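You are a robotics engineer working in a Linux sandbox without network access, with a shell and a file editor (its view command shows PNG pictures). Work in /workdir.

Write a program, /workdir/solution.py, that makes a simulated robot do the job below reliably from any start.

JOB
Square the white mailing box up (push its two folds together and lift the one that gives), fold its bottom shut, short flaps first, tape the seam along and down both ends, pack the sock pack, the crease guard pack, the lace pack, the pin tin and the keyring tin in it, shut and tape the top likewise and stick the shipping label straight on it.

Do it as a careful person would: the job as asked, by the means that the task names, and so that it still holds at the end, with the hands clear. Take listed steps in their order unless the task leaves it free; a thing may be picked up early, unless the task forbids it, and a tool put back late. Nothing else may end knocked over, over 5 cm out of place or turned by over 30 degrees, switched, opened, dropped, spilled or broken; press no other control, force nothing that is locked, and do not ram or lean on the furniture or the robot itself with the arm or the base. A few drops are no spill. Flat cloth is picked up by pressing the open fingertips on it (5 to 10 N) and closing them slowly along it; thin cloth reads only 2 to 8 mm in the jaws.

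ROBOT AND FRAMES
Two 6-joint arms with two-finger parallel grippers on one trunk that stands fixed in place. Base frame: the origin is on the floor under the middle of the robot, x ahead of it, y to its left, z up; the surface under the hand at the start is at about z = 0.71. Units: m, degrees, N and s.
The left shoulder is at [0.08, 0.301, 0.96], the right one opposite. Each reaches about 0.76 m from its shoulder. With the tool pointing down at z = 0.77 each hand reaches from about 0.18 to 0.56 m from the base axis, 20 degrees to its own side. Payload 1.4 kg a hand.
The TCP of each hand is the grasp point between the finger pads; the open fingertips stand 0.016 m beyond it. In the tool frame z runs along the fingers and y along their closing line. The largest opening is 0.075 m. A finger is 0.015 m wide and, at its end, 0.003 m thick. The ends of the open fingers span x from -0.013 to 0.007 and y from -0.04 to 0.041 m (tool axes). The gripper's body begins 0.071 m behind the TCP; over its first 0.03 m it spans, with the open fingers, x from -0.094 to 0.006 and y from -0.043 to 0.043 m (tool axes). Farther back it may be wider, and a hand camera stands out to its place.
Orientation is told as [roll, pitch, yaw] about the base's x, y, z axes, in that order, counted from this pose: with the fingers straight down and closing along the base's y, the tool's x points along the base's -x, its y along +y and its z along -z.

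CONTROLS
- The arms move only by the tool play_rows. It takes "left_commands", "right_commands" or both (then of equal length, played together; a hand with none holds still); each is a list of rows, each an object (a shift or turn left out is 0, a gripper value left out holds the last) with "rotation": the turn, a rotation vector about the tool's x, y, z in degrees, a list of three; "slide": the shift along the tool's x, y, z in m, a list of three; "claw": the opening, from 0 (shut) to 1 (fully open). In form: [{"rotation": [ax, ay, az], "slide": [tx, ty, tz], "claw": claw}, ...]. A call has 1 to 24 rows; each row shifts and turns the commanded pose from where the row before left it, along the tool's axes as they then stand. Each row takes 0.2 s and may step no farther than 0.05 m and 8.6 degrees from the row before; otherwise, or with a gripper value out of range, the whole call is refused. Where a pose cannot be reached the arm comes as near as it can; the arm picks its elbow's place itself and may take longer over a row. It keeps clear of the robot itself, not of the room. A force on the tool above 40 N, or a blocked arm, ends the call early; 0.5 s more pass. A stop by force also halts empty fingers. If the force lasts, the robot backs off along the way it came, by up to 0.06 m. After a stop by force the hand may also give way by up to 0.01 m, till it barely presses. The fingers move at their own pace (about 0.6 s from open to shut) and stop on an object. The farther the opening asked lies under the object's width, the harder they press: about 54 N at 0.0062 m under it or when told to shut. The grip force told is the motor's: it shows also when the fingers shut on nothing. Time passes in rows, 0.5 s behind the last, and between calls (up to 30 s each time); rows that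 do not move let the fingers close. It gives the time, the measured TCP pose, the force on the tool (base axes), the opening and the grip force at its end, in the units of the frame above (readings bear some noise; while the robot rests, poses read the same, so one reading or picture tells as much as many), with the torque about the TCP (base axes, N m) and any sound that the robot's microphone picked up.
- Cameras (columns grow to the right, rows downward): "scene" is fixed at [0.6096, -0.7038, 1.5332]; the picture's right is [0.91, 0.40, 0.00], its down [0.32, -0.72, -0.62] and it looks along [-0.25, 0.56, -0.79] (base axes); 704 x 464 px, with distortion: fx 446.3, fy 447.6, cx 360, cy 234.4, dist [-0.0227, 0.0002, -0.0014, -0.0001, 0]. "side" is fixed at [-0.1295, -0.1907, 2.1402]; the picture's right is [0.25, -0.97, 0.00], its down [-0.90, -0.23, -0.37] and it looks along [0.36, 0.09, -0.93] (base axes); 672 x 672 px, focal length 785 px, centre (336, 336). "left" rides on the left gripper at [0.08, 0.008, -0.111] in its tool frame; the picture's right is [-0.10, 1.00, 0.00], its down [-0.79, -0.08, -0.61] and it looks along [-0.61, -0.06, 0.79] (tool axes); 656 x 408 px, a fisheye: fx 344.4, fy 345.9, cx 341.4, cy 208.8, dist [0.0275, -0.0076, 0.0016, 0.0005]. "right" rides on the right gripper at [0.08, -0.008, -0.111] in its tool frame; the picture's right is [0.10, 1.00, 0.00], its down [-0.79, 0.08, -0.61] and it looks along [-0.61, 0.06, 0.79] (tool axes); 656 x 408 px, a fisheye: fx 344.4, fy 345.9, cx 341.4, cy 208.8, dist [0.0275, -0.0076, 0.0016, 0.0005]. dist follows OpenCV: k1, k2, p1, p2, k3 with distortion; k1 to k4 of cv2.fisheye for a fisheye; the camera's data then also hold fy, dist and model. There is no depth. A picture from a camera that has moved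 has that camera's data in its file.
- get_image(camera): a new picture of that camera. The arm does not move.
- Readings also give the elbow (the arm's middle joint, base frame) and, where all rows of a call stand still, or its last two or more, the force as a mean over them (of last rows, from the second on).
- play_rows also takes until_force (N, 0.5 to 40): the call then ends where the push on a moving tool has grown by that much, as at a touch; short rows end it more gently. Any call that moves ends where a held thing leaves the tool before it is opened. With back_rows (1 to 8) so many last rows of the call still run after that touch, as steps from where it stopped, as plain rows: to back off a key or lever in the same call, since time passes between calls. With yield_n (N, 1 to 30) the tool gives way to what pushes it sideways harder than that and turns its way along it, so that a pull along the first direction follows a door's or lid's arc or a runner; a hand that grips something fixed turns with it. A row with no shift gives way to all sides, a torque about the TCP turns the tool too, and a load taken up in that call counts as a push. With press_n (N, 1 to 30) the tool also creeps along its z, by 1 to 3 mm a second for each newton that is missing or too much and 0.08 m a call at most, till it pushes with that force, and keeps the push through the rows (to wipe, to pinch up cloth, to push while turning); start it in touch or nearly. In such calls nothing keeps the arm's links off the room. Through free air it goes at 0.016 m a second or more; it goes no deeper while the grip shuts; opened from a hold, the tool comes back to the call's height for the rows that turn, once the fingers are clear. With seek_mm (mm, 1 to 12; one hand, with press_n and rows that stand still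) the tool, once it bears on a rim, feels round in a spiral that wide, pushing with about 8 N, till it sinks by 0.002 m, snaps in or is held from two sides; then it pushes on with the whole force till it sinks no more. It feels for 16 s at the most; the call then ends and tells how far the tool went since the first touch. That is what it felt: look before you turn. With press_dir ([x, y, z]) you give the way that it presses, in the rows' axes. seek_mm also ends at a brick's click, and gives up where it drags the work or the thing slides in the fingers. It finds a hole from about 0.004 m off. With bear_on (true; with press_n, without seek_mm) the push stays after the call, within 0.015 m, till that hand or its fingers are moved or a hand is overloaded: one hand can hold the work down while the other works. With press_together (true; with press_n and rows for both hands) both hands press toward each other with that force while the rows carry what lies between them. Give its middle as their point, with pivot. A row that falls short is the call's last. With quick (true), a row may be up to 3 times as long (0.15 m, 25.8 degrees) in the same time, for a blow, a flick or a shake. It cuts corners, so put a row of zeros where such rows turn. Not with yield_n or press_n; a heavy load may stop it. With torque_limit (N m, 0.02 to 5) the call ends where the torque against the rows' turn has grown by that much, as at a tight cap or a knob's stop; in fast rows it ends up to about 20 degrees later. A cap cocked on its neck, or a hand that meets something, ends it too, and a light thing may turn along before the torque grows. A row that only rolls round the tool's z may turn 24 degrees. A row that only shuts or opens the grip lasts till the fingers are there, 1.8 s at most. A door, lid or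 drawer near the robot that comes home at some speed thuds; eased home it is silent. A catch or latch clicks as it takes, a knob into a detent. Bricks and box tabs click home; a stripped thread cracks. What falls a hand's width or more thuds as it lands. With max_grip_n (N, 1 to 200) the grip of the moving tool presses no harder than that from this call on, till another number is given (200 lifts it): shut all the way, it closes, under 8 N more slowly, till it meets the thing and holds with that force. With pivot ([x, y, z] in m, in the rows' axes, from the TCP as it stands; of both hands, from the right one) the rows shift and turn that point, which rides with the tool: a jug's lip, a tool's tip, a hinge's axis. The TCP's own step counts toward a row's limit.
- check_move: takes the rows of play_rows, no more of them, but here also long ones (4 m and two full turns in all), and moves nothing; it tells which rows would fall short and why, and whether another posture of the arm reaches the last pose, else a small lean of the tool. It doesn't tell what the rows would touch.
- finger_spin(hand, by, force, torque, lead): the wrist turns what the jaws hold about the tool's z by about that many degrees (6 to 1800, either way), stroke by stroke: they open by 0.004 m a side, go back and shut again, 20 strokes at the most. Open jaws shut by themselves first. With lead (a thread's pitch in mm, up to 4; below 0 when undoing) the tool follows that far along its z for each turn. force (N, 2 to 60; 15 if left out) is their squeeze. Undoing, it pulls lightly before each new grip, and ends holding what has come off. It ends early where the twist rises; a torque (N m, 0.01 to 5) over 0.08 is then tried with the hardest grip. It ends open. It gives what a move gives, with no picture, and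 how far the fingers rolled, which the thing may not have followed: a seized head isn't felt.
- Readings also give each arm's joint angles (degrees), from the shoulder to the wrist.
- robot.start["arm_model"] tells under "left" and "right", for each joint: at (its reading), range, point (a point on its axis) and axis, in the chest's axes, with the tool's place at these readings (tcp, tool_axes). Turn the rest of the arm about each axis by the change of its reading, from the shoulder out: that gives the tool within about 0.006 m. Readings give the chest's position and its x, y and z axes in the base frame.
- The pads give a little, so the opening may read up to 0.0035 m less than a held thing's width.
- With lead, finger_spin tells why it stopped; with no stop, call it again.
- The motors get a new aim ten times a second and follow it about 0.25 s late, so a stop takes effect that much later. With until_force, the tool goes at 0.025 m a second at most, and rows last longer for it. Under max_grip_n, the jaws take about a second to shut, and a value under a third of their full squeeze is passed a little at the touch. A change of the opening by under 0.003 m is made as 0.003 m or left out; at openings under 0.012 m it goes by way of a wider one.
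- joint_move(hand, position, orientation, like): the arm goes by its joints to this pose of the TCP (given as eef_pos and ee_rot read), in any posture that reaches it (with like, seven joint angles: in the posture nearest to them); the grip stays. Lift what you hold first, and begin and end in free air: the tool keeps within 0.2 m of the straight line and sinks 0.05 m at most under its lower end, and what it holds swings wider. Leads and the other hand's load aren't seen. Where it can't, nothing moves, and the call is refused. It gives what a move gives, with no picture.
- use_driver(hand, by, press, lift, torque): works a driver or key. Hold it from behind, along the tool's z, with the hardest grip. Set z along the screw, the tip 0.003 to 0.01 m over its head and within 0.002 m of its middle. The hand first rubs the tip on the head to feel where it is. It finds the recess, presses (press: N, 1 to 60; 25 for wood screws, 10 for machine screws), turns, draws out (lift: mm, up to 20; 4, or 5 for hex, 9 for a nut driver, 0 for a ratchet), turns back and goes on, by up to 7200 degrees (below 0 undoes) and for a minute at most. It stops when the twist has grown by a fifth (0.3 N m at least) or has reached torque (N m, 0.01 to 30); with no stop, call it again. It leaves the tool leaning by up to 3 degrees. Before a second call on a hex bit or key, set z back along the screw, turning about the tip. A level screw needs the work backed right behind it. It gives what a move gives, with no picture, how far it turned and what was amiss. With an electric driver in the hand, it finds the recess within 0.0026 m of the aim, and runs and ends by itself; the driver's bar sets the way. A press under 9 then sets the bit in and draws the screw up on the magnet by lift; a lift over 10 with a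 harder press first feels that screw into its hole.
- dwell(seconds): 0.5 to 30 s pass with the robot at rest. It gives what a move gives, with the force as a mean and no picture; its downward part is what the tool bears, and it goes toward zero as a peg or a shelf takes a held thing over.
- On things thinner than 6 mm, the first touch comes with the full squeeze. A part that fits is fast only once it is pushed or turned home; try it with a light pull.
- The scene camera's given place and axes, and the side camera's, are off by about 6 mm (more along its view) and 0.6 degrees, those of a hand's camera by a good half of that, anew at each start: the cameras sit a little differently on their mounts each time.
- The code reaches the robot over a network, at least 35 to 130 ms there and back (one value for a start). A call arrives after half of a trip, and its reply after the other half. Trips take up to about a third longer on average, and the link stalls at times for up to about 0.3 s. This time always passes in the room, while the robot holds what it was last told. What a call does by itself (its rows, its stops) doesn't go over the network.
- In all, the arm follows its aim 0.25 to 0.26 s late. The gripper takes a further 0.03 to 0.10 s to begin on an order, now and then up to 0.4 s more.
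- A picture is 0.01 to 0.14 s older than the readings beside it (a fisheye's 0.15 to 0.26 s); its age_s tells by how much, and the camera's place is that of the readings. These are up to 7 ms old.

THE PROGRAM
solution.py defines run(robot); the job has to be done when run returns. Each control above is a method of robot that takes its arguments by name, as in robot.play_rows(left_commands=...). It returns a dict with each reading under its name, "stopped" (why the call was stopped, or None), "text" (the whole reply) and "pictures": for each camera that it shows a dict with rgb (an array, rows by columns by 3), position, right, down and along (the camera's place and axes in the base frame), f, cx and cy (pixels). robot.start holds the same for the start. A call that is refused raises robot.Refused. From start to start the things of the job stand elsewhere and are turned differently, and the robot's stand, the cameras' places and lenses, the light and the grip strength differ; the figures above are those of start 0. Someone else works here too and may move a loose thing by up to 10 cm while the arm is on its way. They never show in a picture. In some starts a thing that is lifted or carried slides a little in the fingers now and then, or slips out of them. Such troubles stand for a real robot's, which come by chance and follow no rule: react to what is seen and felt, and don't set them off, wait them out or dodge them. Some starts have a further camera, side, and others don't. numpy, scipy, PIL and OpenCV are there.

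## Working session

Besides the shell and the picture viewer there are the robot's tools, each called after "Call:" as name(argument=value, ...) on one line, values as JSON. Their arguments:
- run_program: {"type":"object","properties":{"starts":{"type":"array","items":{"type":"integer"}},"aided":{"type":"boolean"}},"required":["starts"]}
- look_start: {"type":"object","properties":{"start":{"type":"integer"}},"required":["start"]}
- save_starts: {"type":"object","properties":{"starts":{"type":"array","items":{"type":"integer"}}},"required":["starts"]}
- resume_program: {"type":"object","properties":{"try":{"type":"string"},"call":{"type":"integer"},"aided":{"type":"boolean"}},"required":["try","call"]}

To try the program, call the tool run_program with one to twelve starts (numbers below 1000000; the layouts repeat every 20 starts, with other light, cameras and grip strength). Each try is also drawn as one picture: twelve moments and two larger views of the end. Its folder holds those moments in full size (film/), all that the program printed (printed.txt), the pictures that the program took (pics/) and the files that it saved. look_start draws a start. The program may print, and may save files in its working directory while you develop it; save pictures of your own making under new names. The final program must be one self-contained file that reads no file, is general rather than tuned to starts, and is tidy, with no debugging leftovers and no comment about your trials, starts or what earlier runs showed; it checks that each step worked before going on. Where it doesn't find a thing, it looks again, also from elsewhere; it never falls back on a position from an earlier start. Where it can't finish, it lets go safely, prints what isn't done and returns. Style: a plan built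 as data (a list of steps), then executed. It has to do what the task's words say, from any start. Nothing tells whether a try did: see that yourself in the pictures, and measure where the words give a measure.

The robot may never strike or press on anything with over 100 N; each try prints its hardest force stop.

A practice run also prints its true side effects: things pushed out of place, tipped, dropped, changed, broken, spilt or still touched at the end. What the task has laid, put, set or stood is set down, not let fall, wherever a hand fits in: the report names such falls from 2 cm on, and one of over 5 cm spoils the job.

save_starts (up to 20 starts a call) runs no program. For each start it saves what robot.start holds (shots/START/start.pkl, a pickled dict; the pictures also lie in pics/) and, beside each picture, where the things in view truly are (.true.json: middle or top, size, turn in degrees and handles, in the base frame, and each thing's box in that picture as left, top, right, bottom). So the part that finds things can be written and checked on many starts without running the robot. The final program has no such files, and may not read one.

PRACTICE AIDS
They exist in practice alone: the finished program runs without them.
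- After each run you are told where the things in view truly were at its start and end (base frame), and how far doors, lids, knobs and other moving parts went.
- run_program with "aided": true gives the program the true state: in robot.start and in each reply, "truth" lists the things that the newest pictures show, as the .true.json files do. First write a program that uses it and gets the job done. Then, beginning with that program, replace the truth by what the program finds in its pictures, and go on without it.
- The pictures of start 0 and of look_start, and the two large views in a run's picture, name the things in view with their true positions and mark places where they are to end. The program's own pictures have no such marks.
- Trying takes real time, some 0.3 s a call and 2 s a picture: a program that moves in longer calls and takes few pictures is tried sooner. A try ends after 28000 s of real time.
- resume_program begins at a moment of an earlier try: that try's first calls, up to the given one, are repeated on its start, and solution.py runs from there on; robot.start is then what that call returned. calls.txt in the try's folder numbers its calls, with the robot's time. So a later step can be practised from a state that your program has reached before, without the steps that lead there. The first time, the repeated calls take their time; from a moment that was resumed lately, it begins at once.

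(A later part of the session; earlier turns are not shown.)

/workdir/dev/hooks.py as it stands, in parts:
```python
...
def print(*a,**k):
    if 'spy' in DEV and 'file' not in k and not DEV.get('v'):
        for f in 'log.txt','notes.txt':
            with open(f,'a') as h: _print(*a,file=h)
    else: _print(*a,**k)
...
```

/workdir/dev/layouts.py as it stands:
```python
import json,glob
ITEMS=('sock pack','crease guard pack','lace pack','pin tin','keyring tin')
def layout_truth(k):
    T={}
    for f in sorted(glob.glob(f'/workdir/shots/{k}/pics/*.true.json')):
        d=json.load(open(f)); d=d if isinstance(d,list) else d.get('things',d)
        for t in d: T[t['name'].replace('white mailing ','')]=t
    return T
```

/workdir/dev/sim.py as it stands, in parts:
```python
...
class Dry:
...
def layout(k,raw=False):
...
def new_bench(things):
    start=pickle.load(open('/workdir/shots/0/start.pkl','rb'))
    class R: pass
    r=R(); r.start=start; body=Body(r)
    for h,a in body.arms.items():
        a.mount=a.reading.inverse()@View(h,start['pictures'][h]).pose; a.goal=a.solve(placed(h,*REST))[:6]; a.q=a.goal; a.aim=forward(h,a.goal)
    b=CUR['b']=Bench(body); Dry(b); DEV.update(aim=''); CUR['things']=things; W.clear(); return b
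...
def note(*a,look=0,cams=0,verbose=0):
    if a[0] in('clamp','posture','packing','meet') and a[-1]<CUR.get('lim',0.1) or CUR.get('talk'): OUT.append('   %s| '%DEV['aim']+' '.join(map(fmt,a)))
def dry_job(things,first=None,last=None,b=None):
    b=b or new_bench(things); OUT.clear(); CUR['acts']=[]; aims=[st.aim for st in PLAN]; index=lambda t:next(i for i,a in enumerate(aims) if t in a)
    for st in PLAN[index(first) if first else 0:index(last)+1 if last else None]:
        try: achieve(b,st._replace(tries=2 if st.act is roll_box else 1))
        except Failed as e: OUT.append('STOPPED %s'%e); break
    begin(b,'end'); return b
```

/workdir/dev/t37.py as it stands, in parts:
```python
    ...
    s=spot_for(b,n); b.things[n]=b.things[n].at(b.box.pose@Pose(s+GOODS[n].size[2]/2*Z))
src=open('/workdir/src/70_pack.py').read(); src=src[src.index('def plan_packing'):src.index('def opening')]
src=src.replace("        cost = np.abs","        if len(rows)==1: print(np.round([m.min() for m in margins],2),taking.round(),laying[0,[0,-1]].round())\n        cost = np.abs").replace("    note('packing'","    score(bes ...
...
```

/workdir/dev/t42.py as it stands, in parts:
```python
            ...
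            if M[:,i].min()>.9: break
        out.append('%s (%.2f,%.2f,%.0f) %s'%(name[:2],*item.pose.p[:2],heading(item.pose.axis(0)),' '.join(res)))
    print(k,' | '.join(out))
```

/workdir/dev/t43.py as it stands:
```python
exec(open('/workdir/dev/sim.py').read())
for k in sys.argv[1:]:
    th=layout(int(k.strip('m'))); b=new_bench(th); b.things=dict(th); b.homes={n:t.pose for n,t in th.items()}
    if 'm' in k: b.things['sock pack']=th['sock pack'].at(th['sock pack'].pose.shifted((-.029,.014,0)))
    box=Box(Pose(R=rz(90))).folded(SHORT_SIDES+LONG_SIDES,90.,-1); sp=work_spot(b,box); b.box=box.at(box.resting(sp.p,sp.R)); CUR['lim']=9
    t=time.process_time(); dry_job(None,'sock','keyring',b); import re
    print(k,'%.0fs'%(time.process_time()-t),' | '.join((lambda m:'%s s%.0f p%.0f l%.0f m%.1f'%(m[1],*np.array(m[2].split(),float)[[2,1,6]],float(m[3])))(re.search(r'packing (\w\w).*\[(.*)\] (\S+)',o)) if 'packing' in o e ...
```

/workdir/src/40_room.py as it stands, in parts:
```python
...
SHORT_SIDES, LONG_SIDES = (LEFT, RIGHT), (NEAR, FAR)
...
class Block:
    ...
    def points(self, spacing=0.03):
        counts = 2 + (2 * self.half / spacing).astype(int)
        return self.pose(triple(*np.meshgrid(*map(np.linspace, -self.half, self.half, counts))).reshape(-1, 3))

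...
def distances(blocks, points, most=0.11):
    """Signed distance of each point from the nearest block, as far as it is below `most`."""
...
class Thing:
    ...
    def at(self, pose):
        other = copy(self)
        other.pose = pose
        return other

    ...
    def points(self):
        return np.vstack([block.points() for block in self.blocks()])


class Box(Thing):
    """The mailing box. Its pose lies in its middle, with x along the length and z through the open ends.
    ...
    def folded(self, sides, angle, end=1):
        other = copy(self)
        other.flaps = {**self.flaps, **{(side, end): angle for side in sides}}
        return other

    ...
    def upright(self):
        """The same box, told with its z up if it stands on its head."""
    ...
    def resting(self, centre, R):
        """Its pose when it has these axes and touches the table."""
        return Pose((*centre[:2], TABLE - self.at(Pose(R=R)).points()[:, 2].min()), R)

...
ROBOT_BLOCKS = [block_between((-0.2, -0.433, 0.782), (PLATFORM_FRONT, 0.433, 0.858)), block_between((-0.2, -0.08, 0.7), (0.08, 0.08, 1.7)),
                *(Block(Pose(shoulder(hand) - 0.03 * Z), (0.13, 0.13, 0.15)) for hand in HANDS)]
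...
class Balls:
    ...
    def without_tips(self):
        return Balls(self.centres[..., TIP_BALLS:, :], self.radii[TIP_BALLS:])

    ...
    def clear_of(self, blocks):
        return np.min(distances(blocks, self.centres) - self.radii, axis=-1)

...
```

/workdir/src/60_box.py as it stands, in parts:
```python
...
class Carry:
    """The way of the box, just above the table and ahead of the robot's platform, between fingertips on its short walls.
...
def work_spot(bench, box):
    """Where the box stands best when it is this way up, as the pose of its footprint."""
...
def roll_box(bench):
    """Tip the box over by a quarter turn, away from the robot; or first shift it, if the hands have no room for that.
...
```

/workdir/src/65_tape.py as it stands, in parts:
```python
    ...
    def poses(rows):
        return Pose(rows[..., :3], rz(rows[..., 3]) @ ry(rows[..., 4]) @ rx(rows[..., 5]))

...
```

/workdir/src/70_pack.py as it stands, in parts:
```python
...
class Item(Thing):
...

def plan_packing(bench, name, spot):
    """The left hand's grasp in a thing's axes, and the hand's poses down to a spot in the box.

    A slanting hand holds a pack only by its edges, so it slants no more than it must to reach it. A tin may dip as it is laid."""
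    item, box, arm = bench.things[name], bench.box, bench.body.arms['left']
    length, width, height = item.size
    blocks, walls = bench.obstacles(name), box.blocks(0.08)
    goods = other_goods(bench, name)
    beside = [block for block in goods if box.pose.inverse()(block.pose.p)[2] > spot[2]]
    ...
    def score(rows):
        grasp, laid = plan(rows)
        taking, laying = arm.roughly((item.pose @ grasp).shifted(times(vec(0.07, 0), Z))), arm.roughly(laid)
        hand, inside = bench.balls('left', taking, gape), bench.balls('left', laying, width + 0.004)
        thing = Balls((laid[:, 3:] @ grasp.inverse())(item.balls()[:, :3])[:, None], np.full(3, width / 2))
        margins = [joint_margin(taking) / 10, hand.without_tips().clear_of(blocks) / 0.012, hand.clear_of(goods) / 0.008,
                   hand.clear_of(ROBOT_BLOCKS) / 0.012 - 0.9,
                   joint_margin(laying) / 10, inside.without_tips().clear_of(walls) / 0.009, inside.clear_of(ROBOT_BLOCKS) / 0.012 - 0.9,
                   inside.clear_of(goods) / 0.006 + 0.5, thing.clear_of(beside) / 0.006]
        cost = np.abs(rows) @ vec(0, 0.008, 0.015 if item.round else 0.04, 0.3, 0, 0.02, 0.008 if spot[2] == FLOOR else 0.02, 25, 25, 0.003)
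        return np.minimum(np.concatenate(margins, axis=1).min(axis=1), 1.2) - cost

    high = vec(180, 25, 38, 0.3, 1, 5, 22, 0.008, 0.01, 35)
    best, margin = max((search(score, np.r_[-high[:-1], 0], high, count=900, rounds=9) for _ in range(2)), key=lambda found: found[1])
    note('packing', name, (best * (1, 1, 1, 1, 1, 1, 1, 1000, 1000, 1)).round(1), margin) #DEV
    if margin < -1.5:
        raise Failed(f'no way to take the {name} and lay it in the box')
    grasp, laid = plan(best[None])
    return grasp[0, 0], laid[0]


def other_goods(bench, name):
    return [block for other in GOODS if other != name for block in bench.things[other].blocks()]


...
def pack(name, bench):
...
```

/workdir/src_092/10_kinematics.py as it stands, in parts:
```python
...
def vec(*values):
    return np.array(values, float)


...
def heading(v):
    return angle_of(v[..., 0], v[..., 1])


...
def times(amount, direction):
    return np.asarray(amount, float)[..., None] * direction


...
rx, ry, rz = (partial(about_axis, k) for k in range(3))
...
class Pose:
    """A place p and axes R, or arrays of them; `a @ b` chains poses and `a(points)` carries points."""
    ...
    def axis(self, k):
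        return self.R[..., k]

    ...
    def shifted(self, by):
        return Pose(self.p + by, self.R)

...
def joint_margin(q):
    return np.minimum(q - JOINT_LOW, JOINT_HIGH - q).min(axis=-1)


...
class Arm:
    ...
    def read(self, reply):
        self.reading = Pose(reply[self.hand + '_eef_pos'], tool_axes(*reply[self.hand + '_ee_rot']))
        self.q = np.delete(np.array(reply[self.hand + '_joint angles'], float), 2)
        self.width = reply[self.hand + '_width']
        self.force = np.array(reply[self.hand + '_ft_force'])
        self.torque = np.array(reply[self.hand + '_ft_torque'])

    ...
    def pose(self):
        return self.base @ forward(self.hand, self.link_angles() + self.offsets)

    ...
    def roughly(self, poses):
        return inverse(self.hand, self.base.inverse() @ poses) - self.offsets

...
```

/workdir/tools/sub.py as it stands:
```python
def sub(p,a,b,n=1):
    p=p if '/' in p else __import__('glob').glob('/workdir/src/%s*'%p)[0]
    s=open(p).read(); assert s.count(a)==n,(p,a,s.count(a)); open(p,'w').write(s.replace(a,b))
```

```bash
cd /workdir; cat dev/env.py; cat > dev/t44.py <<'EOF'
exec(open('/workdir/dev/sim.py').read())
import inspect
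src=open('/workdir/src/70_pack.py').read()
a=src.index('def plan_packing'); b_=src.index('def other_goods')
code=src[a:b_].replace('def plan_packing(bench, name, spot)','def probe(bench, name, spot, top=38)').replace("        cost = np.abs(rows)","        CUR['M']=[float(m.min()) for m in margins]; CUR['q']=(taking,laying)\n        cost = np.abs(rows)").replace('vec(180, 25, 38,','vec(180, 25, top,')
code=code[:code.index("    note('packing'")]+"    score(best[None]); return best,margin\n"
exec(code)
N='jT bT gT RT jL wL RL gL side'.split()
_pp=plan_packing
def plan_packing(bench,name,spot):
    if name[:2] in CUR['want']:
        for top in 10,38:
            best,m=probe(bench,name,spot,top)
            it=bench.things[name]
            print(CUR['k'],name[:4],'(%.2f,%.2f,%.0f)'%(*it.pose.p[:2],heading(it.pose.axis(0))),'box',bench.box.pose.p[:2].round(3),top,(best*(1,1,1,1,1,1,1,1000,1000,1)).round(0),'%.2f'%m,' '.join('%s %.1f'%z for z in zip(N,CUR['M'])),flush=True)
    return _pp(bench,name,spot)
for k in sys.argv[1:]:
    k,w=k.split(':'); CUR['k']=k; CUR['want']=w.split(',')
    th=layout(int(k.strip('m'))); b=new_bench(th); b.things=dict(th); b.homes={n:t.pose for n,t in th.items()}
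    box=Box(Pose(R=rz(90))).folded(SHORT_SIDES+LONG_SIDES,90.,-1); sp=work_spot(b,box); b.box=box.at(box.resting(sp.p,sp.R)); CUR['lim']=-9
    dry_job(None,'sock','keyring',b)
EOF
export MALLOC_TRIM_THRESHOLD_=500000000 MALLOC_MMAP_THRESHOLD_=500000000
(python3 dev/t44.py 8:la 13:la 1:la > /tmp/o1 2>&1 &) ; python3 dev/t44.py 11:so 17:so 12:ke,la ; sleep 5; cat /tmp/o1
```

```text
import glob,os
os.environ['OPENBLAS_NUM_THREADS']='1'
for _f in sorted(glob.glob('/workdir/src/*.py'))+['/workdir/dev/hooks.py']: exec(compile(open(_f).read(),_f,'exec'))
sys.path.insert(0,'/workdir/tools')
from mont import mont
11 sock (0.59,0.37,-90) box [0.415 0.   ] 10 [52. 19. -0. -0. -0. -0.  6. -0. -0.  2.] -3.28 jT -3.0 bT 1.6 gT 2.3 RT 4.4 jL -0.5 wL -2.9 RL 4.4 gL 11.2 side 14.0
11 sock (0.59,0.37,-90) box [0.415 0.   ] 38 [-59.  -5.  15.  -0.   1.   2.  13.  -0.   0.  10.] 0.35 jT 1.2 bT 1.5 gT 2.2 RT 4.4 jL 3.6 wL 1.2 RL 4.4 gL 11.2 side 14.0
17 sock (0.59,0.42,-90) box [0.415 0.   ] 10 [31. 25. -0. -0. -0.  0. 10.  0. -0.  3.] -2.74 jT -2.4 bT 1.4 gT 2.0 RT 4.4 jL -0.4 wL -2.4 RL 4.4 gL 11.2 side 14.0
17 sock (0.59,0.42,-90) box [0.415 0.   ] 38 [-50.  -5.  17.   0.   1.   0.  12.   0.   0.  21.] 0.31 jT 1.2 bT 1.3 gT 2.0 RT 4.4 jL 4.9 wL 1.2 RL 4.4 gL 11.2 side 14.0
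12 lace (0.21,0.48,-90) box [0.34 0.  ] 10 [128.  -0.   0.  -0.   0.  -0.  12.   0.   0.   0.] 0.43 jT 3.7 bT 1.6 gT 8.0 RT 0.7 jL 1.1 wL 0.7 RL 4.4 gL 1.1 side 14.8
12 lace (0.21,0.48,-90) box [0.34 0.  ] 38 [145.  -0.  -0.  -0.   1.   0.  12.  -0.  -0.   0.] 0.43 jT 3.7 bT 1.6 gT 8.0 RT 0.7 jL 1.2 wL 0.7 RL 4.4 gL 1.1 side 14.8
12 keyr (0.24,0.35,-90) box [0.34 0.  ] 10 [154.  -8.  -1.   0.   1.  -0.   0.   0.   0.   6.] -0.55 jT 1.9 bT 0.5 gT 8.0 RT -0.4 jL 2.2 wL -0.4 RL 4.3 gL 1.2 side -0.4
12 keyr (0.24,0.35,-90) box [0.34 0.  ] 38 [150.  10. -38.  -0.   1.   0.  -7.  -6.  -0.   1.] -0.33 jT 3.5 bT 1.6 gT 8.0 RT 0.7 jL 1.5 wL 0.7 RL 4.4 gL 1.8 side 0.7
8 lace (0.24,0.43,-89) box [0.365 0.   ] 10 [98.  1.  0.  0.  0.  0.  8.  3.  0.  3.] -0.28 jT 3.6 bT 1.0 gT 8.0 RT 0.1 jL 0.2 wL 0.1 RL 4.4 gL 1.2 side 14.8
8 lace (0.24,0.43,-89) box [0.365 0.   ] 38 [-127.    0.   23.   -0.    1.   -0.    1.    0.    0.    2.] 0.24 jT 4.1 bT 2.1 gT 8.0 RT 1.2 jL 1.4 wL 1.2 RL 4.4 gL 1.5 side 14.8
13 lace (0.24,0.28,-86) box [ 0.365 -0.04 ] 10 [37.  0.  0.  0.  0. -0.  7.  0.  0.  7.] -0.17 jT 2.0 bT 0.9 gT 6.5 RT 0.0 jL 0.1 wL 0.0 RL 4.4 gL 1.2 side 14.8
13 lace (0.24,0.28,-86) box [ 0.365 -0.04 ] 38 [158.  -0.  24.   0.   1.  -0.   0.  -0.   0.  11.] 0.21 jT 2.9 bT 2.1 gT 8.0 RT 1.2 jL 2.3 wL 1.2 RL 4.4 gL 1.5 side 14.8
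1 lace (0.25,0.35,-93) box [0.365 0.   ] 10 [-175.    0.    0.   -0.    1.   -0.    9.   -0.    0.    1.] 0.05 jT 2.3 bT 1.1 gT 8.0 RT 0.2 jL 0.4 wL 0.2 RL 4.4 gL 1.2 side 14.8
1 lace (0.25,0.35,-93) box [0.365 0.   ] 38 [133.  -0.  18.  -0.   1.   0.   6.  -0.   0.   0.] 0.33 jT 3.1 bT 2.1 gT 8.0 RT 1.2 jL 1.2 wL 1.2 RL 4.4 gL 1.3 side 14.8
```

```bash
cd /workdir; python3 - <<'EOF'
import sys; sys.path.insert(0,'/workdir/tools')
from sub import sub
sub('70',"""        margins = [joint_margin(taking) / 10, hand.without_tips().clear_of(blocks) / 0.012, hand.clear_of(goods) / 0.008,
                   hand.clear_of(ROBOT_BLOCKS) / 0.012 - 0.9,
                   joint_margin(laying) / 10, inside.without_tips().clear_of(walls) / 0.009, inside.clear_of(ROBOT_BLOCKS) / 0.012 - 0.9,
""","""        margins = [joint_margin(taking) / 7, hand.without_tips().clear_of(blocks) / 0.011, hand.clear_of(goods) / 0.008,
                   hand.clear_of(ROBOT_BLOCKS) / 0.004 - 2.1,
                   joint_margin(laying) / 10, inside.without_tips().clear_of(walls) / 0.009, inside.clear_of(ROBOT_BLOCKS) / 0.012 - 0.9,
""")
sub('70',"0.015 if item.round else 0.04,","0.02 if item.round else 0.06,")
EOF
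export MALLOC_TRIM_THRESHOLD_=500000000 MALLOC_MMAP_THRESHOLD_=500000000
(python3 dev/t43.py 0 1 2 3 4 4m 5 6 7 8 9 > /tmp/o1 2>&1 &) ; python3 dev/t43.py 10 11 12 13 14 15 16 17 18 19 ; sleep 25; cat /tmp/o1
```

```text
10 13s so s-0 p-5 l18 m1.0 | cr s0 p-11 l-6 m0.9 | la s0 p-0 l14 m0.8 | pi s-0 p2 l-3 m0.7 | ke s-0 p-23 l-9 m0.6
11 12s so s15 p-4 l14 m0.1 | cr s0 p-8 l-5 m0.8 | la s0 p0 l13 m0.8 | pi s0 p0 l-7 m0.7 | ke s-0 p-19 l-10 m0.5
12 12s so s0 p-6 l18 m1.0 | cr s-0 p-13 l-7 m0.9 | la s0 p0 l12 m0.8 | pi s-0 p-0 l-6 m0.7 | ke s-34 p3 l-12 m-0.1 | pack the keyring tin: kl17@0.80 9
13 14s so s-0 p-6 l19 m1.0 | cr s0 p-10 l-6 m0.9 | la s-0 p1 l13 m0.4 | pack the lace pack: kl16@0.80 7 kl16@0.85 8 | pi s-0 p2 l-4 m0.6 | ke s-0 p-18 l-10 m0.7
14 12s so s0 p-6 l18 m0.9 | cr s0 p-11 l-6 m0.9 | la s-0 p-0 l14 m0.8 | pi s-0 p1 l-5 m0.7 | ke s-0 p-20 l-9 m0.6
15 11s so s-0 p-4 l19 m0.9 | cr s-0 p-14 l-5 m0.9 | la s0 p-0 l14 m0.8 | pi s0 p-0 l-6 m0.7 | ke s-0 p-19 l-9 m0.5
16 12s so s0 p-6 l18 m1.0 | cr s0 p-13 l-6 m0.9 | la s-0 p-0 l14 m0.8 | pi s0 p-0 l-7 m0.7 | ke s-0 p-20 l-10 m0.6
17 12s so s16 p-5 l12 m0.0 | cr s-0 p-8 l-5 m0.8 | la s-0 p-0 l13 m0.9 | pi s0 p2 l-5 m0.7 | ke s-0 p-16 l-10 m0.7
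18 13s so s0 p-4 l18 m1.0 | cr s0 p-13 l-6 m0.9 | la s-0 p0 l14 m0.8 | pi s-0 p-0 l-7 m0.7 | ke s0 p-20 l-9 m0.5
19 14s so s-0 p-5 l18 m1.0 | cr s-0 p-12 l-6 m0.9 | la s-0 p-0 l14 m0.8 | pi s-0 p1 l-7 m0.7 | ke s0 p-18 l-9 m0.7
0 12s so s-0 p-5 l18 m1.0 | cr s-0 p-11 l-6 m0.9 | la s-0 p-0 l14 m0.8 | pi s-0 p1 l-4 m0.7 | ke s-0 p-18 l-10 m0.6
1 12s so s-0 p-5 l18 m1.0 | cr s-0 p-10 l-6 m0.9 | la s0 p-0 l13 m0.8 | pack the lace pack: kl17@0.80 9 | pi s0 p1 l-5 m0.7 | ke s0 p-16 l-10 m0.6
2 12s so s0 p-5 l18 m1.0 | cr s0 p-10 l-5 m0.9 | la s0 p-1 l14 m0.8 | pi s-0 p0 l-7 m0.7 | ke s0 p-19 l-9 m0.5
3 12s so s0 p-4 l18 m1.0 | cr s0 p-9 l-5 m0.9 | la s-0 p-0 l14 m0.8 | pi s-0 p0 l-6 m0.7 | ke s0 p-19 l-10 m0.5
4 12s so s0 p-6 l18 m0.9 | cr s-0 p-9 l-5 m0.9 | la s-0 p-0 l14 m0.8 | pi s-0 p0 l-6 m0.7 | ke s-0 p-20 l-10 m0.6
4m 11s so s0 p-2 l10 m-0.2 | cr s0 p-10 l-7 m0.8 | la s0 p-2 l12 m0.9 | pi s-0 p1 l-7 m0.6 | ke s0 p-17 l-12 m0.6
5 12s so s0 p-6 l19 m1.0 | cr s-0 p-13 l-6 m0.9 | la s0 p-0 l14 m0.8 | pi s-23 p14 l-7 m0.2 | ke s-0 p-23 l-9 m0.5
6 12s so s0 p-5 l18 m1.0 | cr s0 p-13 l-6 m0.9 | la s-0 p-1 l14 m0.8 | pi s-0 p-1 l-6 m0.7 | ke s-0 p-18 l-9 m0.4
7 13s so s0 p-7 l16 m0.3 | cr s0 p-11 l-5 m0.8 | la s0 p-2 l14 m0.8 | pi s-0 p1 l-3 m0.6 | ke s-0 p-20 l-9 m0.6
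8 13s so s-0 p-5 l18 m1.0 | cr s0 p-10 l-6 m0.9 | la s15 p-0 l9 m0.1 | pack the lace pack: kl17@0.80 8 kl17@0.85 9 | pi s-0 p0 l-5 m0.7 | ke s-0 p-18 l-10 m0.6
9 13s so s-0 p-7 l18 m1.0 | cr s0 p-11 l-6 m0.9 | la s0 p0 l14 m0.8 | pi s-0 p1 l-4 m0.7 | ke s-0 p-17 l-10 m0.7
```

```bash
cd /workdir; cat src/30_body.py; grep -l "short" runs/09*/printed.txt runs/08[89]*/printed.txt 2>/dev/null | head; grep -h -i "short of\|fell short\|falls short\|keeps clear\|robot itself" runs/0{88,89,92}*/log.txt | cut -c1-200 | head
```

```text
# ---------------------------------------------------------------- moving and looking

def straight(start, end, step=0.03, swing=6.0, least=1):
    """Poses along a straight line, without the first."""
    distance, angle = start.gap(end)
    count = int(np.ceil(max(distance / step, angle / swing, least, 1)))
    return [start.toward(end, i / count) for i in range(1, count + 1)]


def stretched(path, count):
    """A path of joint angles spread over `count` rows, without its first point."""
    path = np.array(path)
    at = np.linspace(0, len(path) - 1, count + 1)[1:]
    return np.column_stack([np.interp(at, np.arange(len(path)), column) for column in path.T])


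def for_hand(value, hand):
    return value[hand] if isinstance(value, dict) else value


class Body:
    """Both arms and all cameras. Poses given to it are true poses; it allows for friction and load."""

    def __init__(self, robot):
        self.robot = robot
        self.arms = {hand: Arm(hand, robot.start) for hand in HANDS}
        self.lenses = {hand: self.view(hand, robot.start) for hand in HANDS}
        self.interrupted = None
        self.heard = ''

    def call(self, control, **arguments):
        reply = getattr(self.robot, control)(**arguments)
        for arm in self.arms.values():
            arm.read(reply)
        self.heard = str(reply.get('heard'))
        return reply

    def pose(self, hand):
        return self.arms[hand].pose

    def goal(self, hand):
        return self.arms[hand].target

    def commands(self, hand, states):
        """Motor poses that bring the arm through states, a row each. The slow wrist joints are led."""
        arm, out = self.arms[hand], []
        pace = np.gradient(np.vstack([arm.goal, states[:, :6]]), axis=0)[1:]
        pace[-1] = 0
        for q, push, lead in zip(states[:, :6], states[:, 6:], np.clip(pace * JOINT_LAG, -4, 4)):
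            arm.slide = np.clip(arm.slide + (q - arm.goal) / 0.3, -1, 1)
            arm.goal, arm.push = q, push
            motors = q + lead + DEAD_BAND * arm.slide - arm.load(q, push) / STIFFNESS + arm.trim
            out.append(forward(hand, np.clip(motors, JOINT_LOW, JOINT_HIGH)))
        return out

    def play(self, goals, claw=None, rest=0, **options):
        """Run states, a row each, on one or both arms. False if the robot cut the move short."""
        count = max(len(path) for path in goals.values())
        goals = {hand: stretched([self.arms[hand].state, *path], count) for hand, path in goals.items()}
        parts = np.array_split(np.arange(count), int(np.ceil((count + rest) / 22)))
        for part in parts:
            rows = self.rows({hand: path[part] for hand, path in goals.items()})
            for hand in rows:
                rows[hand] += [{} for _ in range(rest if part is parts[-1] else 0)]
                if claw is not None:
                    rows[hand][0]['claw'] = float(np.clip(for_hand(claw, hand) / 0.075, 0, 1))
            if not self.send(rows, **options):
                return False
        return True

    def rows(self, goals):
        aims = {hand: [self.arms[hand].aim] + self.commands(hand, path) for hand, path in goals.items()}
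        rows = {hand: [] for hand in goals}
        for steps in zip(*(zip(a, a[1:]) for a in aims.values())):
            gaps = [start.gap(end) for start, end in steps]
            parts = max(1, *(int(np.ceil(max(distance / 0.048, angle / 8.4))) for distance, angle in gaps))
            for hand, (start, end) in zip(aims, steps):
                between = [start.toward(end, k / parts) for k in range(parts)] + [end]
                for before, after in zip(between, between[1:]):
                    change = before.inverse() @ after
                    rows[hand].append({'slide': change.p.tolist(), 'rotation': turn_vector(change.R).tolist()})
                self.arms[hand].aim = end
        return rows

    def send(self, rows, **options):
        for first in range(0, max(map(len, rows.values())), 24):
            reply = self.call('play_rows', **{h + '_commands': r[first:first + 24] for h, r in rows.items()}, **options)
            short = [f'{key}: {value}' for key, value in reply.items() if 'out of reach' in key or 'short' in key]
            if reply['stopped'] or short:
                self.interrupted = reply['stopped'] or short[0]
                self.take_up()
                return False
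        return True

    def must(self, finished):
        if not finished:
            raise Failed(f'a move was cut short ({self.interrupted})')

    def take_up(self):
        """A stop changes the commanded poses of both arms. Make them known again, so that the arms stay where they are."""
        reply = self.call('dwell', seconds=0.5)
        for hand, arm in self.arms.items():
            arm.goal, arm.push, arm.trim, arm.slide = arm.q, np.zeros(3), np.zeros(6), np.zeros(6)
            arm.aim, = self.commands(hand, arm.state[None])
            angles = Rotation.from_matrix(arm.aim.R @ tool_axes(0, 0, 0)).as_euler('xyz', degrees=True)
            with suppress(self.robot.Refused):
                self.call('joint_move', hand=hand, position=arm.aim.p.tolist(), orientation=angles.tolist(), like=list(reply[hand + '_joint angles']))

    def states(self, hand, poses, push=(0, 0, 0)):
        """The arm's states for poses and for one force, or a force for each pose."""
        poses = list(poses)
        states = np.array([self.arms[hand].solve(*pair) for pair in zip(poses, np.broadcast_to(push, (len(poses), 3)))])
        if joint_margin(states[:, :6]).min() < -1.5:
            raise Failed(f'the {hand} hand cannot reach where it has to go')
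        return states

    def follow(self, paths, push={}, **options):
        """Run tool poses, a row each."""
        return self.play({hand: self.states(hand, poses, push.get(hand, 0 * Z)) for hand, poses in paths.items()}, **options)

    def move(self, targets, push={}, step=0.03, swing=6.0, **options):
        """Straight lines to the targets, on which the pushes change evenly to the given ones."""
        change = max(np.linalg.norm(push.get(hand, 0 * Z) - self.arms[hand].push) for hand in targets)
        paths = {hand: straight(self.goal(hand), pose, step, swing, change / 3) for hand, pose in targets.items()}
        ramps = {hand: stretched([self.arms[hand].push, push.get(hand, 0 * Z)], len(path)) for hand, path in paths.items()}
        return self.follow(paths, ramps, **options)

    def swing(self, targets, **options):
        """To the targets with every joint turning evenly."""
        paths = {}
        for hand, pose in targets.items():
            start, end = self.arms[hand].state, self.states(hand, [pose])[0]
            paths[hand] = stretched([start, end], max(1, int(np.ceil(np.max(np.abs(end - start)[:6] / JOINT_PACE)))))
        return self.play(paths, **options)

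    def withdraw(self, shifts, **options):
        """Ease off what the hands push, then move them away."""
        self.move({hand: self.goal(hand) for hand in shifts})
        return self.move({hand: self.goal(hand).shifted(shift) for hand, shift in shifts.items()}, step=0.01, **options)

    def stay(self, hands, **options):
        return self.play({hand: [self.arms[hand].state] for hand in hands}, **options)

    def settle(self, hands, within=0.0015, tries=4):
        """Correct the commands until the joints stand at their goals. True if they do."""
        self.stay(hands, rest=1)
        for _ in range(tries):
            off = []
            for hand in hands:
                arm = self.arms[hand]
                distance, angle = forward(hand, arm.goal).gap(arm.reading)
                if distance > within or angle > 400 * within:
                    miss = arm.goal - arm.q
                    fix = np.abs(miss) > 0.15
                    arm.trim = np.clip(arm.trim + np.where(miss * arm.slide > 0, 0.85, 0.2) * miss * fix, -MOST_TRIM, MOST_TRIM)
                    arm.slide = np.where(fix, np.sign(miss), arm.slide)
                    off.append(hand)
            if not off:
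                return True
            self.stay(off, rest=2)
        return False

    def insist(self, targets):
        """Shift the goals until hands that drag something along have come to their targets."""
        for _ in range(3):
            errors = {hand: (pose(TIP) - self.pose(hand)(TIP)) * (1, 1, 0) for hand, pose in targets.items()}
            note('insist', *(error * 1000 for error in errors.values()), verbose=1) #DEV
            if max(map(np.linalg.norm, errors.values())) > 0.0035:
                self.move({hand: self.goal(hand).shifted(np.clip(0.8 * error, -0.015, 0.015)) for hand, error in errors.items()},
                          {hand: self.arms[hand].push for hand in targets}, step=0.005, rest=2)

    def grip(self, hands, width, force=200):
        self.stay(hands, claw=width, rest=4, max_grip_n=force)

    def view(self, name, reply):
        view = View(name, reply['pictures'][name])
        if name in HANDS:
            arm = self.arms[name]
            view.mask_gripper(arm.mount or arm.reading.inverse() @ view.pose, arm.width)
            view.pose = arm.pose @ arm.mount if arm.mount else view.pose
        return view

    def look(self, name):
        return self.view(name, self.robot.get_image(camera=name))


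def placed(hand, x, y, z, roll=0.0, pitch=0.0, yaw=0.0):
    """A pose given for the left hand, mirrored for the right one."""
    s = SIDE[hand]
    return Pose((x, s * y, z), tool_axes(s * roll, pitch, s * yaw))


OUTER_VIEWS = [(0.30, 0.42, 0.98, 0, 0, 0), (0.38, 0.44, 0.91, 0, 10, -55), (0.30, 0.32, 0.92, -40, -15, -30),
               (0.39, 0.36, 0.90, 10, 8, 25), (0.33, 0.36, 1.08, 0, -45, -25)]
INNER_VIEWS = [(0.30, 0.10, 0.98, 0, 0, 0), (0.33, 0.05, 0.91, -5, 0, -85), (0.33, 0.24, 0.98, 35, -25, 10),
               (0.35, 0.10, 0.90, 5, 0, 35), (0.30, 0.12, 0.95, -35, -10, 10)]
REST = (0.27, 0.45, 0.99, 0, -5, -15)


def survey(body):
    """Photograph the table from many postures and calibrate the arms by it. Gives the pictures."""
    shots = []
    body.swing({hand: placed(hand, *REST) for hand in HANDS}, claw=0.075)
    for inner in HANDS:
        for near, far in zip(INNER_VIEWS, OUTER_VIEWS):
            body.swing({inner: placed(inner, *near), OTHER[inner]: placed(OTHER[inner], *far)}, rest=5)
            for hand, arm in body.arms.items():
                shots.append((body.look(hand), arm.link_angles(), arm.reading))
        body.swing({hand: placed(hand, *REST) for hand in HANDS})
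    calibrate(body.arms, shots)
    return [view for view, _, _ in shots]
```

```bash
cd /workdir; python3 - <<'EOF'
import sys; sys.path.insert(0,'/workdir/tools')
from sub import sub
sub('70','''    """How far the fingers open for a thing: less, if they have to find the gap between it and its neighbour."""
    item = bench.things[name]
    return min(item.size[1] + np.clip(distances(other_goods(bench, name), item.points()).min() - 0.003, 0.012, 0.025), 0.075)
''','''    """How far the fingers open for a thing: less, if a neighbour is close to it, or the robot's platform to a pack."""
    item = bench.things[name]
    beside = distances(other_goods(bench, name), item.points()).min() - 0.003
    behind = np.inf if item.round else 2 * (distances(ROBOT_BLOCKS, item.points() + 0.08 * Z).min() - 0.043)
    return min(item.size[1] + np.clip(min(beside, behind), 0.014, 0.025), 0.075)
''')
sub('70',"shifted(times(vec(0.07, 0), Z))), arm.roughly(laid)","shifted(times(vec(0.07, 0.04, 0), Z))), arm.roughly(laid)")
EOF
export MALLOC_TRIM_THRESHOLD_=500000000 MALLOC_MMAP_THRESHOLD_=500000000
(python3 dev/t43.py 0 1 4m 5 8 8 > /tmp/o1 2>&1 &) ; python3 dev/t43.py 11 12 12 13 14 17 ; sleep 5; cat /tmp/o1; cat src/60_box.py
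```

```text
11 15s so s15 p-5 l13 m0.1 | cr s0 p-12 l-5 m0.8 | la s-0 p0 l13 m0.8 | pi s0 p1 l-7 m0.7 | ke s0 p-18 l-10 m0.6
12 15s so s0 p-6 l18 m0.9 | cr s-0 p-12 l-6 m0.9 | la s-0 p-0 l14 m0.8 | pi s0 p0 l-5 m0.6 | ke s-33 p4 l-12 m0.0 | pack the keyring tin: kl17@0.80 7 kl17@0.85 9 kl30@0.85 8
12 14s so s0 p-6 l18 m1.0 | cr s-0 p-13 l-7 m0.9 | la s0 p0 l12 m0.8 | pi s-0 p-0 l-6 m0.7 | ke s-34 p3 l-12 m-0.1 | pack the keyring tin: kl17@0.80 9
13 15s so s-0 p-6 l19 m1.0 | cr s0 p-10 l-6 m0.9 | la s0 p-0 l14 m0.8 | pi s-0 p1 l-5 m0.7 | ke s0 p-19 l-10 m0.6
14 15s so s0 p-6 l18 m0.9 | cr s0 p-11 l-6 m0.9 | la s-0 p-0 l14 m0.8 | pi s-0 p1 l-5 m0.7 | ke s-0 p-20 l-9 m0.6
17 14s so s16 p-4 l12 m0.0 | cr s-0 p-8 l-5 m0.8 | la s-0 p-0 l13 m0.9 | pi s0 p1 l-7 m0.7 | ke s-0 p-17 l-10 m0.6
0 15s so s-0 p-5 l18 m1.0 | cr s-0 p-11 l-6 m0.9 | la s-0 p-0 l14 m0.8 | pi s-0 p1 l-4 m0.7 | ke s-0 p-18 l-10 m0.6
1 14s so s-0 p-5 l18 m1.0 | cr s-0 p-10 l-6 m0.9 | la s0 p-0 l13 m0.8 | pi s0 p1 l-5 m0.7 | ke s0 p-16 l-10 m0.6
4m 14s so s0 p-2 l10 m-0.3 | cr s0 p-12 l-7 m0.7 | la s0 p-0 l12 m0.9 | pi s-0 p1 l-8 m0.6 | ke s0 p-18 l-12 m0.5
5 16s so s0 p-5 l18 m1.0 | cr s-0 p-11 l-6 m0.9 | la s0 p-2 l14 m0.8 | pi s-23 p15 l-6 m0.2 | ke s0 p-23 l-10 m0.6
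8 15s so s0 p-6 l18 m0.9 | cr s0 p-11 l-6 m0.9 | la s0 p2 l12 m0.6 | pack the lace pack: kl17@0.80 9 | pi s-0 p-1 l-6 m0.8 | ke s-0 p-20 l-9 m0.4
8 14s so s-0 p-5 l18 m1.0 | cr s-0 p-10 l-6 m0.9 | la s-0 p-4 l12 m0.6 | pack the lace pack: kl17@0.80 7 | pi s0 p1 l-7 m0.7 | ke s-0 p-18 l-11 m0.5


# ---------------------------------------------------------------- turning the box over

CLAMP_FORCE, CLAMP_WIDTH, FIRM_LEAN, HIGH_UP = 8.0, 0.04, 15.0, 0.05


class Carry:
    """The way of the box, just above the table and ahead of the robot's platform, between fingertips on its short walls.

    It comes down `tilted` on an edge, and from there it twists between the fingertips to its goal while the wrists stay up."""

    def __init__(self, bench, tilted, goal, most_lean=FIRM_LEAN):
        start, self.most_lean = bench.box.pose, most_lean
        distance, angle = start.gap(tilted)
        self.share = np.r_[0, 0, np.linspace(0, 1, 4 * int(max(angle / 9, distance / 0.03, 1)) + 1), 1, 1, 1]
        steps = [bench.box.resting(step.p, step.R) for step in map(partial(start.toward, tilted), self.share[:-2])] + [goal] * 2
        self.poses = stacked(steps)
        rear = np.array([bench.box.at(step).points()[:, 0].min() for step in steps[2:-3]])
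        self.poses.p[2:-3] += triple(np.maximum(PLATFORM_FRONT + 0.012 - rear, 0), 0, 0.012)
        self.inward, self.paths, self.margin = {}, {}, 1.0
        for hand in HANDS:
            self.plan(bench, hand, np.clip(start.R[2].round() + tilted.R[2].round(), -1, 1))

    def plan(self, bench, hand, up):
        """The fingertips bear high up on the wall. They carry weight only while they stand nearly square to it."""
        poses, share = self.poses, self.share
        end = np.sign(poses[0].axis(0)[1]) * SIDE[hand]
        inward = self.inward[hand] = -end * poses.axis(0)
        spots = poses((end * (LENGTH / 2 + CARD), HIGH_UP * up[1], 0))
        spots[[0, -1]] -= 0.018 * inward[[0, -1]]
        frames = poses.R.copy()
        frames[-2:] = turn(0.7 * poses[-3].gap(poses[-1])[1] * cross(Z, inward[-1])) @ frames[-3]
        blocks, own = bench.obstacles('box'), bench.box.at(Pose()).blocks()

        def tools(rows, at=slice(None)):
            spin, first, bulge, last = rows.T[..., None]
            lean = first + (last - first) * share[at] + 4 * bulge * share[at] * (1 - share[at])
            R = frames[at] @ rx(spin) @ ry(np.clip(lean, -self.most_lean, self.most_lean) - 90 * end)
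            rise = up[2] * (0.039 - (CLAMP_WIDTH / 2 + 0.003) * np.abs(sin(spin)) - 0.008 * np.abs(cos(spin)))
            return touching(spots[at] + times(rise, poses[at].axis(2)), inward[at], R, CLAMP_WIDTH)

        def score(rows, at=np.r_[0, 1, 4:len(share) - 4:4, -3, -2, -1]):
            q = bench.body.arms[hand].roughly(tools(rows, at))
            balls = bench.balls(hand, q, CLAMP_WIDTH)
            margins = joint_margin(q) / 8, balls.clear_of(blocks) / 0.015, balls.without_tips().seen_from(poses[at]).clear_of(own) / 0.008
            slant = np.maximum(np.abs(rows[:, 1:]).max(axis=1) - FIRM_LEAN, 0)
            return np.minimum(np.min(margins, axis=(0, 2)), 1) - np.abs(np.diff(q, axis=1)).max(axis=(1, 2)) / 300 - slant / 15

        span = vec(180, self.most_lean, 8, self.most_lean)
        best, margin = search(score, -span, span, count=200)
        note('clamp', hand, best.round(), margin) #DEV
        self.paths[hand], self.margin = tools(best[None])[0], min(self.margin, margin)

    def run(self, bench):
        if self.margin < -0.6 - (self.most_lean - FIRM_LEAN) / 15:
            raise Failed('the hands cannot clamp the box where it is')
        body = bench.body

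        def tools(at):
            return {hand: path[at] for hand, path in self.paths.items()}

        def pushes(at, force, lift):
            return {hand: force * inward[at] + lift * Z for hand, inward in self.inward.items()}

        bench.travel(tools(0), claw=CLAMP_WIDTH)
        confirm(bench, 'box')
        body.settle(HANDS)
        body.move(tools(1), step=0.007)
        body.move(tools(1), pushes(1, CLAMP_FORCE, 0.55), rest=2)
        body.must(body.follow(tools(slice(2, -2)), pushes(slice(2, -2), CLAMP_FORCE, 0.55), rest=1))
        body.move(tools(-2), pushes(-2, CLAMP_FORCE / 2, -1), step=0.007)
        body.withdraw(pushes(-1, -0.018, 0))
        bench.box = bench.box.at(self.poses[-1]).upright()


def work_spot(bench, box):
    """Where the box stands best when it is this way up, as the pose of its footprint."""
    edge, leaflet = bench.things['table'].pose.p[0], bench.things['leaflet'].pose.p[0]
    left, right = (bench.things[name].points()[:, 1] for name in BOARDS)
    x = min(max(0.365, edge + 0.105), leaflet - (0.15 if box.top[0] > 0.7 else 0.11))
    on_its_head = box.top[2] < -0.7
    y = np.clip(np.clip(0, right.max() + 0.135, left.min() - 0.135), -0.075 if on_its_head else -0.045, 0.01)
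    return Pose((x, y, TABLE), rz(90 + 2.5 * on_its_head + heading(vec(x - 0.06, y)) / 3))


def can_be_led(box):
    return box.pose.R[2, 2] > 0.7 and all(abs(box.flaps[side, 1]) < 15 for side in SHORT_SIDES + LONG_SIDES)


def box_is_placed(bench):
    """Before a step is tried again, the box has to stand more exactly."""
    box, slack = bench.box, 0.6 if bench.attempt else 1
    if can_be_led(box):
        return is_near(box.pose, work_spot(bench, box), 0.02 * slack, 6 * slack) and abs(box.corner - 90) < 6
    return is_near(box.pose, work_spot(bench, box), 0.026 * slack, 8 * slack)


def lead_box(bench, goal):
    """Pinch both upper short flaps, and so bring the open box to its goal and back into square."""
    body, box = bench.body, bench.box
    steps = [box.pose, *straight(box.pose, goal, 0.012, 3, least=5)]
    boxes = [box.at(step).sheared(corner) for step, corner in zip(steps, np.linspace(box.corner, 90 + (90 - box.corner) / 5, len(steps)))]
    paths = {}
    for hand, side in zip(HANDS, SHORT_SIDES):
        edges = stacked([state.flap(side, 1) @ Pose((FLAP - 0.008) * Z) for state in boxes])
        way = edges[[0, 0, -1, -1]].shifted(times(vec(0.035, 0, 0, 0.035), Z))
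        axes = bench.posture(hand, lambda axes: way @ Pose(R=axes), [boxes[0], boxes[-1]], axes_from(-Z, -side[0] * X), (60, 0, 0), 0.04)
        paths[hand] = edges @ Pose(R=axes)
    starts, ends = ({hand: path[at] for hand, path in paths.items()} for at in (0, -1))
    bench.travel({hand: start.shifted(0.035 * Z) for hand, start in starts.items()}, claw=0.045)
    confirm(bench, 'box')
    body.move(starts, step=0.012)
    body.grip(HANDS, 0, 30)
    body.move({hand: start.shifted(0.012 * Z) for hand, start in starts.items()}, step=0.006)
    body.must(body.follow({hand: path.shifted(0.012 * Z) for hand, path in paths.items()}, rest=2))
    body.insist(ends)
    body.move({hand: body.goal(hand).shifted(-0.012 * Z) for hand in HANDS}, step=0.005, rest=1)
    body.move(ends, step=0.005)
    body.grip(HANDS, 0.03)
    body.move({hand: end.shifted(0.035 * Z) for hand, end in ends.items()}, step=0.015)
    bench.box = boxes[-1].sheared(90.0)


def shift_box(bench):
    spot, start = work_spot(bench, bench.box), bench.box.pose
    goal = bench.box.resting(spot.p, spot.R @ rz(-heading(start.axis(0))) @ start.R)
    if can_be_led(bench.box):
        lead_box(bench, goal)
    elif bench.box.top[2] > 0.7 and flaps_are_past(SHORT_SIDES, 50, bench):
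        press_seam(bench, HANDS, 0.11, 9)
        draw_along(bench, goal, 9)
    else:
        Carry(bench, goal, goal, 30).run(bench)


def roll_box(bench):
    """Tip the box over by a quarter turn, away from the robot; or first shift it, if the hands have no room for that.

    With both ends open it is shifted only at need, since that may bend it out of square."""
    start = bench.box.pose
    rolled = rx(90) @ rz(-heading(start.axis(0))) @ start.R
    depth = WIDTH / 2 + CARD if abs(rolled[2, 2]) > 0.7 else HEIGHT / 2 + FLAP

    def carry_to(aside):
        spot = work_spot(bench, bench.box.at(Pose(R=rz(90) @ rolled))) @ Pose(0.018 * aside * X, rz(-5 * aside))
        goal = bench.box.resting(spot.p, spot.R @ rolled)
        return Carry(bench, goal.turned(turn(-(8 if goal.p[2] > start.p[2] else 20) * spot.axis(0)), spot(depth * Y)), goal)

    carry = carry_to(0)
    if carry.margin < 0.1:
        carry = max(carry, carry_to(1), carry_to(-1), key=lambda way: way.margin)
    if carry.margin > (-0.5 if bench.box.top[0] > 0.7 else 0.1) or box_is_placed(bench):
        carry.run(bench)
    else:
        shift_box(bench)
```

```bash
cd /workdir; cat dev/t33.py; cat > dev/t45.py <<'EOF'
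exec(open('/workdir/dev/sim.py').read())
class Done(Exception): pass
def _run(s,b): CUR['m']=s.margin; b.box=b.box.at(s.poses[-1]).upright()
Carry.run=_run
def box_is_placed(b): return True
for k in sys.argv[1:]:
    th=layout(int(k)); out=[]
    for HIGH_UP in .05,.03,.015:
        b=new_bench(th); b.things=dict(th); b.homes={n:t.pose for n,t in th.items()}; ms=[]
        box=Box(Pose(R=rz(90)@rx(90))); 
        if box.top[0]<0: box=Box(Pose(R=rz(90)@rx(-90)))
        for stage in range(3):
            sp=work_spot(b,box); b.box=box.at(box.resting(sp.p,sp.R@rz(-heading(box.pose.axis(0)))@box.pose.R))
            roll_box(b); ms.append('%.1f'%CUR['m']); box=b.box
            if stage==0: box=box.folded(SHORT_SIDES+LONG_SIDES,90.)
            ms[-1]+='(%s)'%'xyz'[np.abs(box.top).argmax()]
        out.append(' '.join(ms))
    print(k,' | '.join(out),flush=True)
EOF
export MALLOC_TRIM_THRESHOLD_=500000000 MALLOC_MMAP_THRESHOLD_=500000000
(python3 dev/t45.py 0 1 3 5 7 > /tmp/o1 2>&1 &) ; python3 dev/t45.py 11 12 13 17 18; sleep 5; cat /tmp/o1
```

```text
exec(open('/workdir/dev/sim.py').read())
for k in map(int,sys.argv[1:]):
    dry_job(layout(k)); print(k,' || '.join(o.strip()[:110] for o in OUT if o.startswith(('NO','STOP')) or 'apart' in o),flush=True)
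pickle.dump(CUR['views'],open('/tmp/v_%s.pkl'%sys.argv[1],'wb'))
11 0.9(z) 0.9(x) 0.9(z) | 0.9(z) 0.9(x) 0.9(z) | 0.9(z) 0.9(x) 0.9(z)
12 0.7(z) 0.9(x) 0.3(z) | 0.3(z) 0.7(x) -0.6(z) | -0.2(z) 0.4(x) -1.2(z)
13 0.7(z) 0.9(x) 0.8(z) | 0.8(z) 0.9(x) 0.7(z) | 0.7(z) 0.9(x) 0.2(z)
17 0.9(z) 0.9(x) 0.9(z) | 0.9(z) 0.9(x) 0.9(z) | 0.9(z) 0.9(x) 0.8(z)
18 0.9(z) 0.9(x) -0.2(z) | 0.8(z) 0.9(x) -0.1(z) | 0.0(z) 0.9(x) -0.2(z)
0 0.9(z) 0.9(x) 0.8(z) | 0.9(z) 0.9(x) 0.5(z) | 0.9(z) 0.9(x) 0.3(z)
1 0.9(z) 0.9(x) 0.7(z) | 0.9(z) 0.9(x) 0.6(z) | 0.9(z) 0.9(x) 0.2(z)
3 0.9(z) 0.9(x) 0.4(z) | 0.9(z) 0.9(x) 0.1(z) | 0.9(z) 0.9(x) -0.1(z)
5 0.7(z) 0.9(x) 0.8(z) | 0.8(z) 0.9(x) 0.6(z) | 0.5(z) 0.9(x) 0.1(z)
7 0.5(z) 0.9(x) 0.5(z) | 0.6(z) 0.9(x) 0.7(z) | 0.6(z) 0.9(x) 0.6(z)
```

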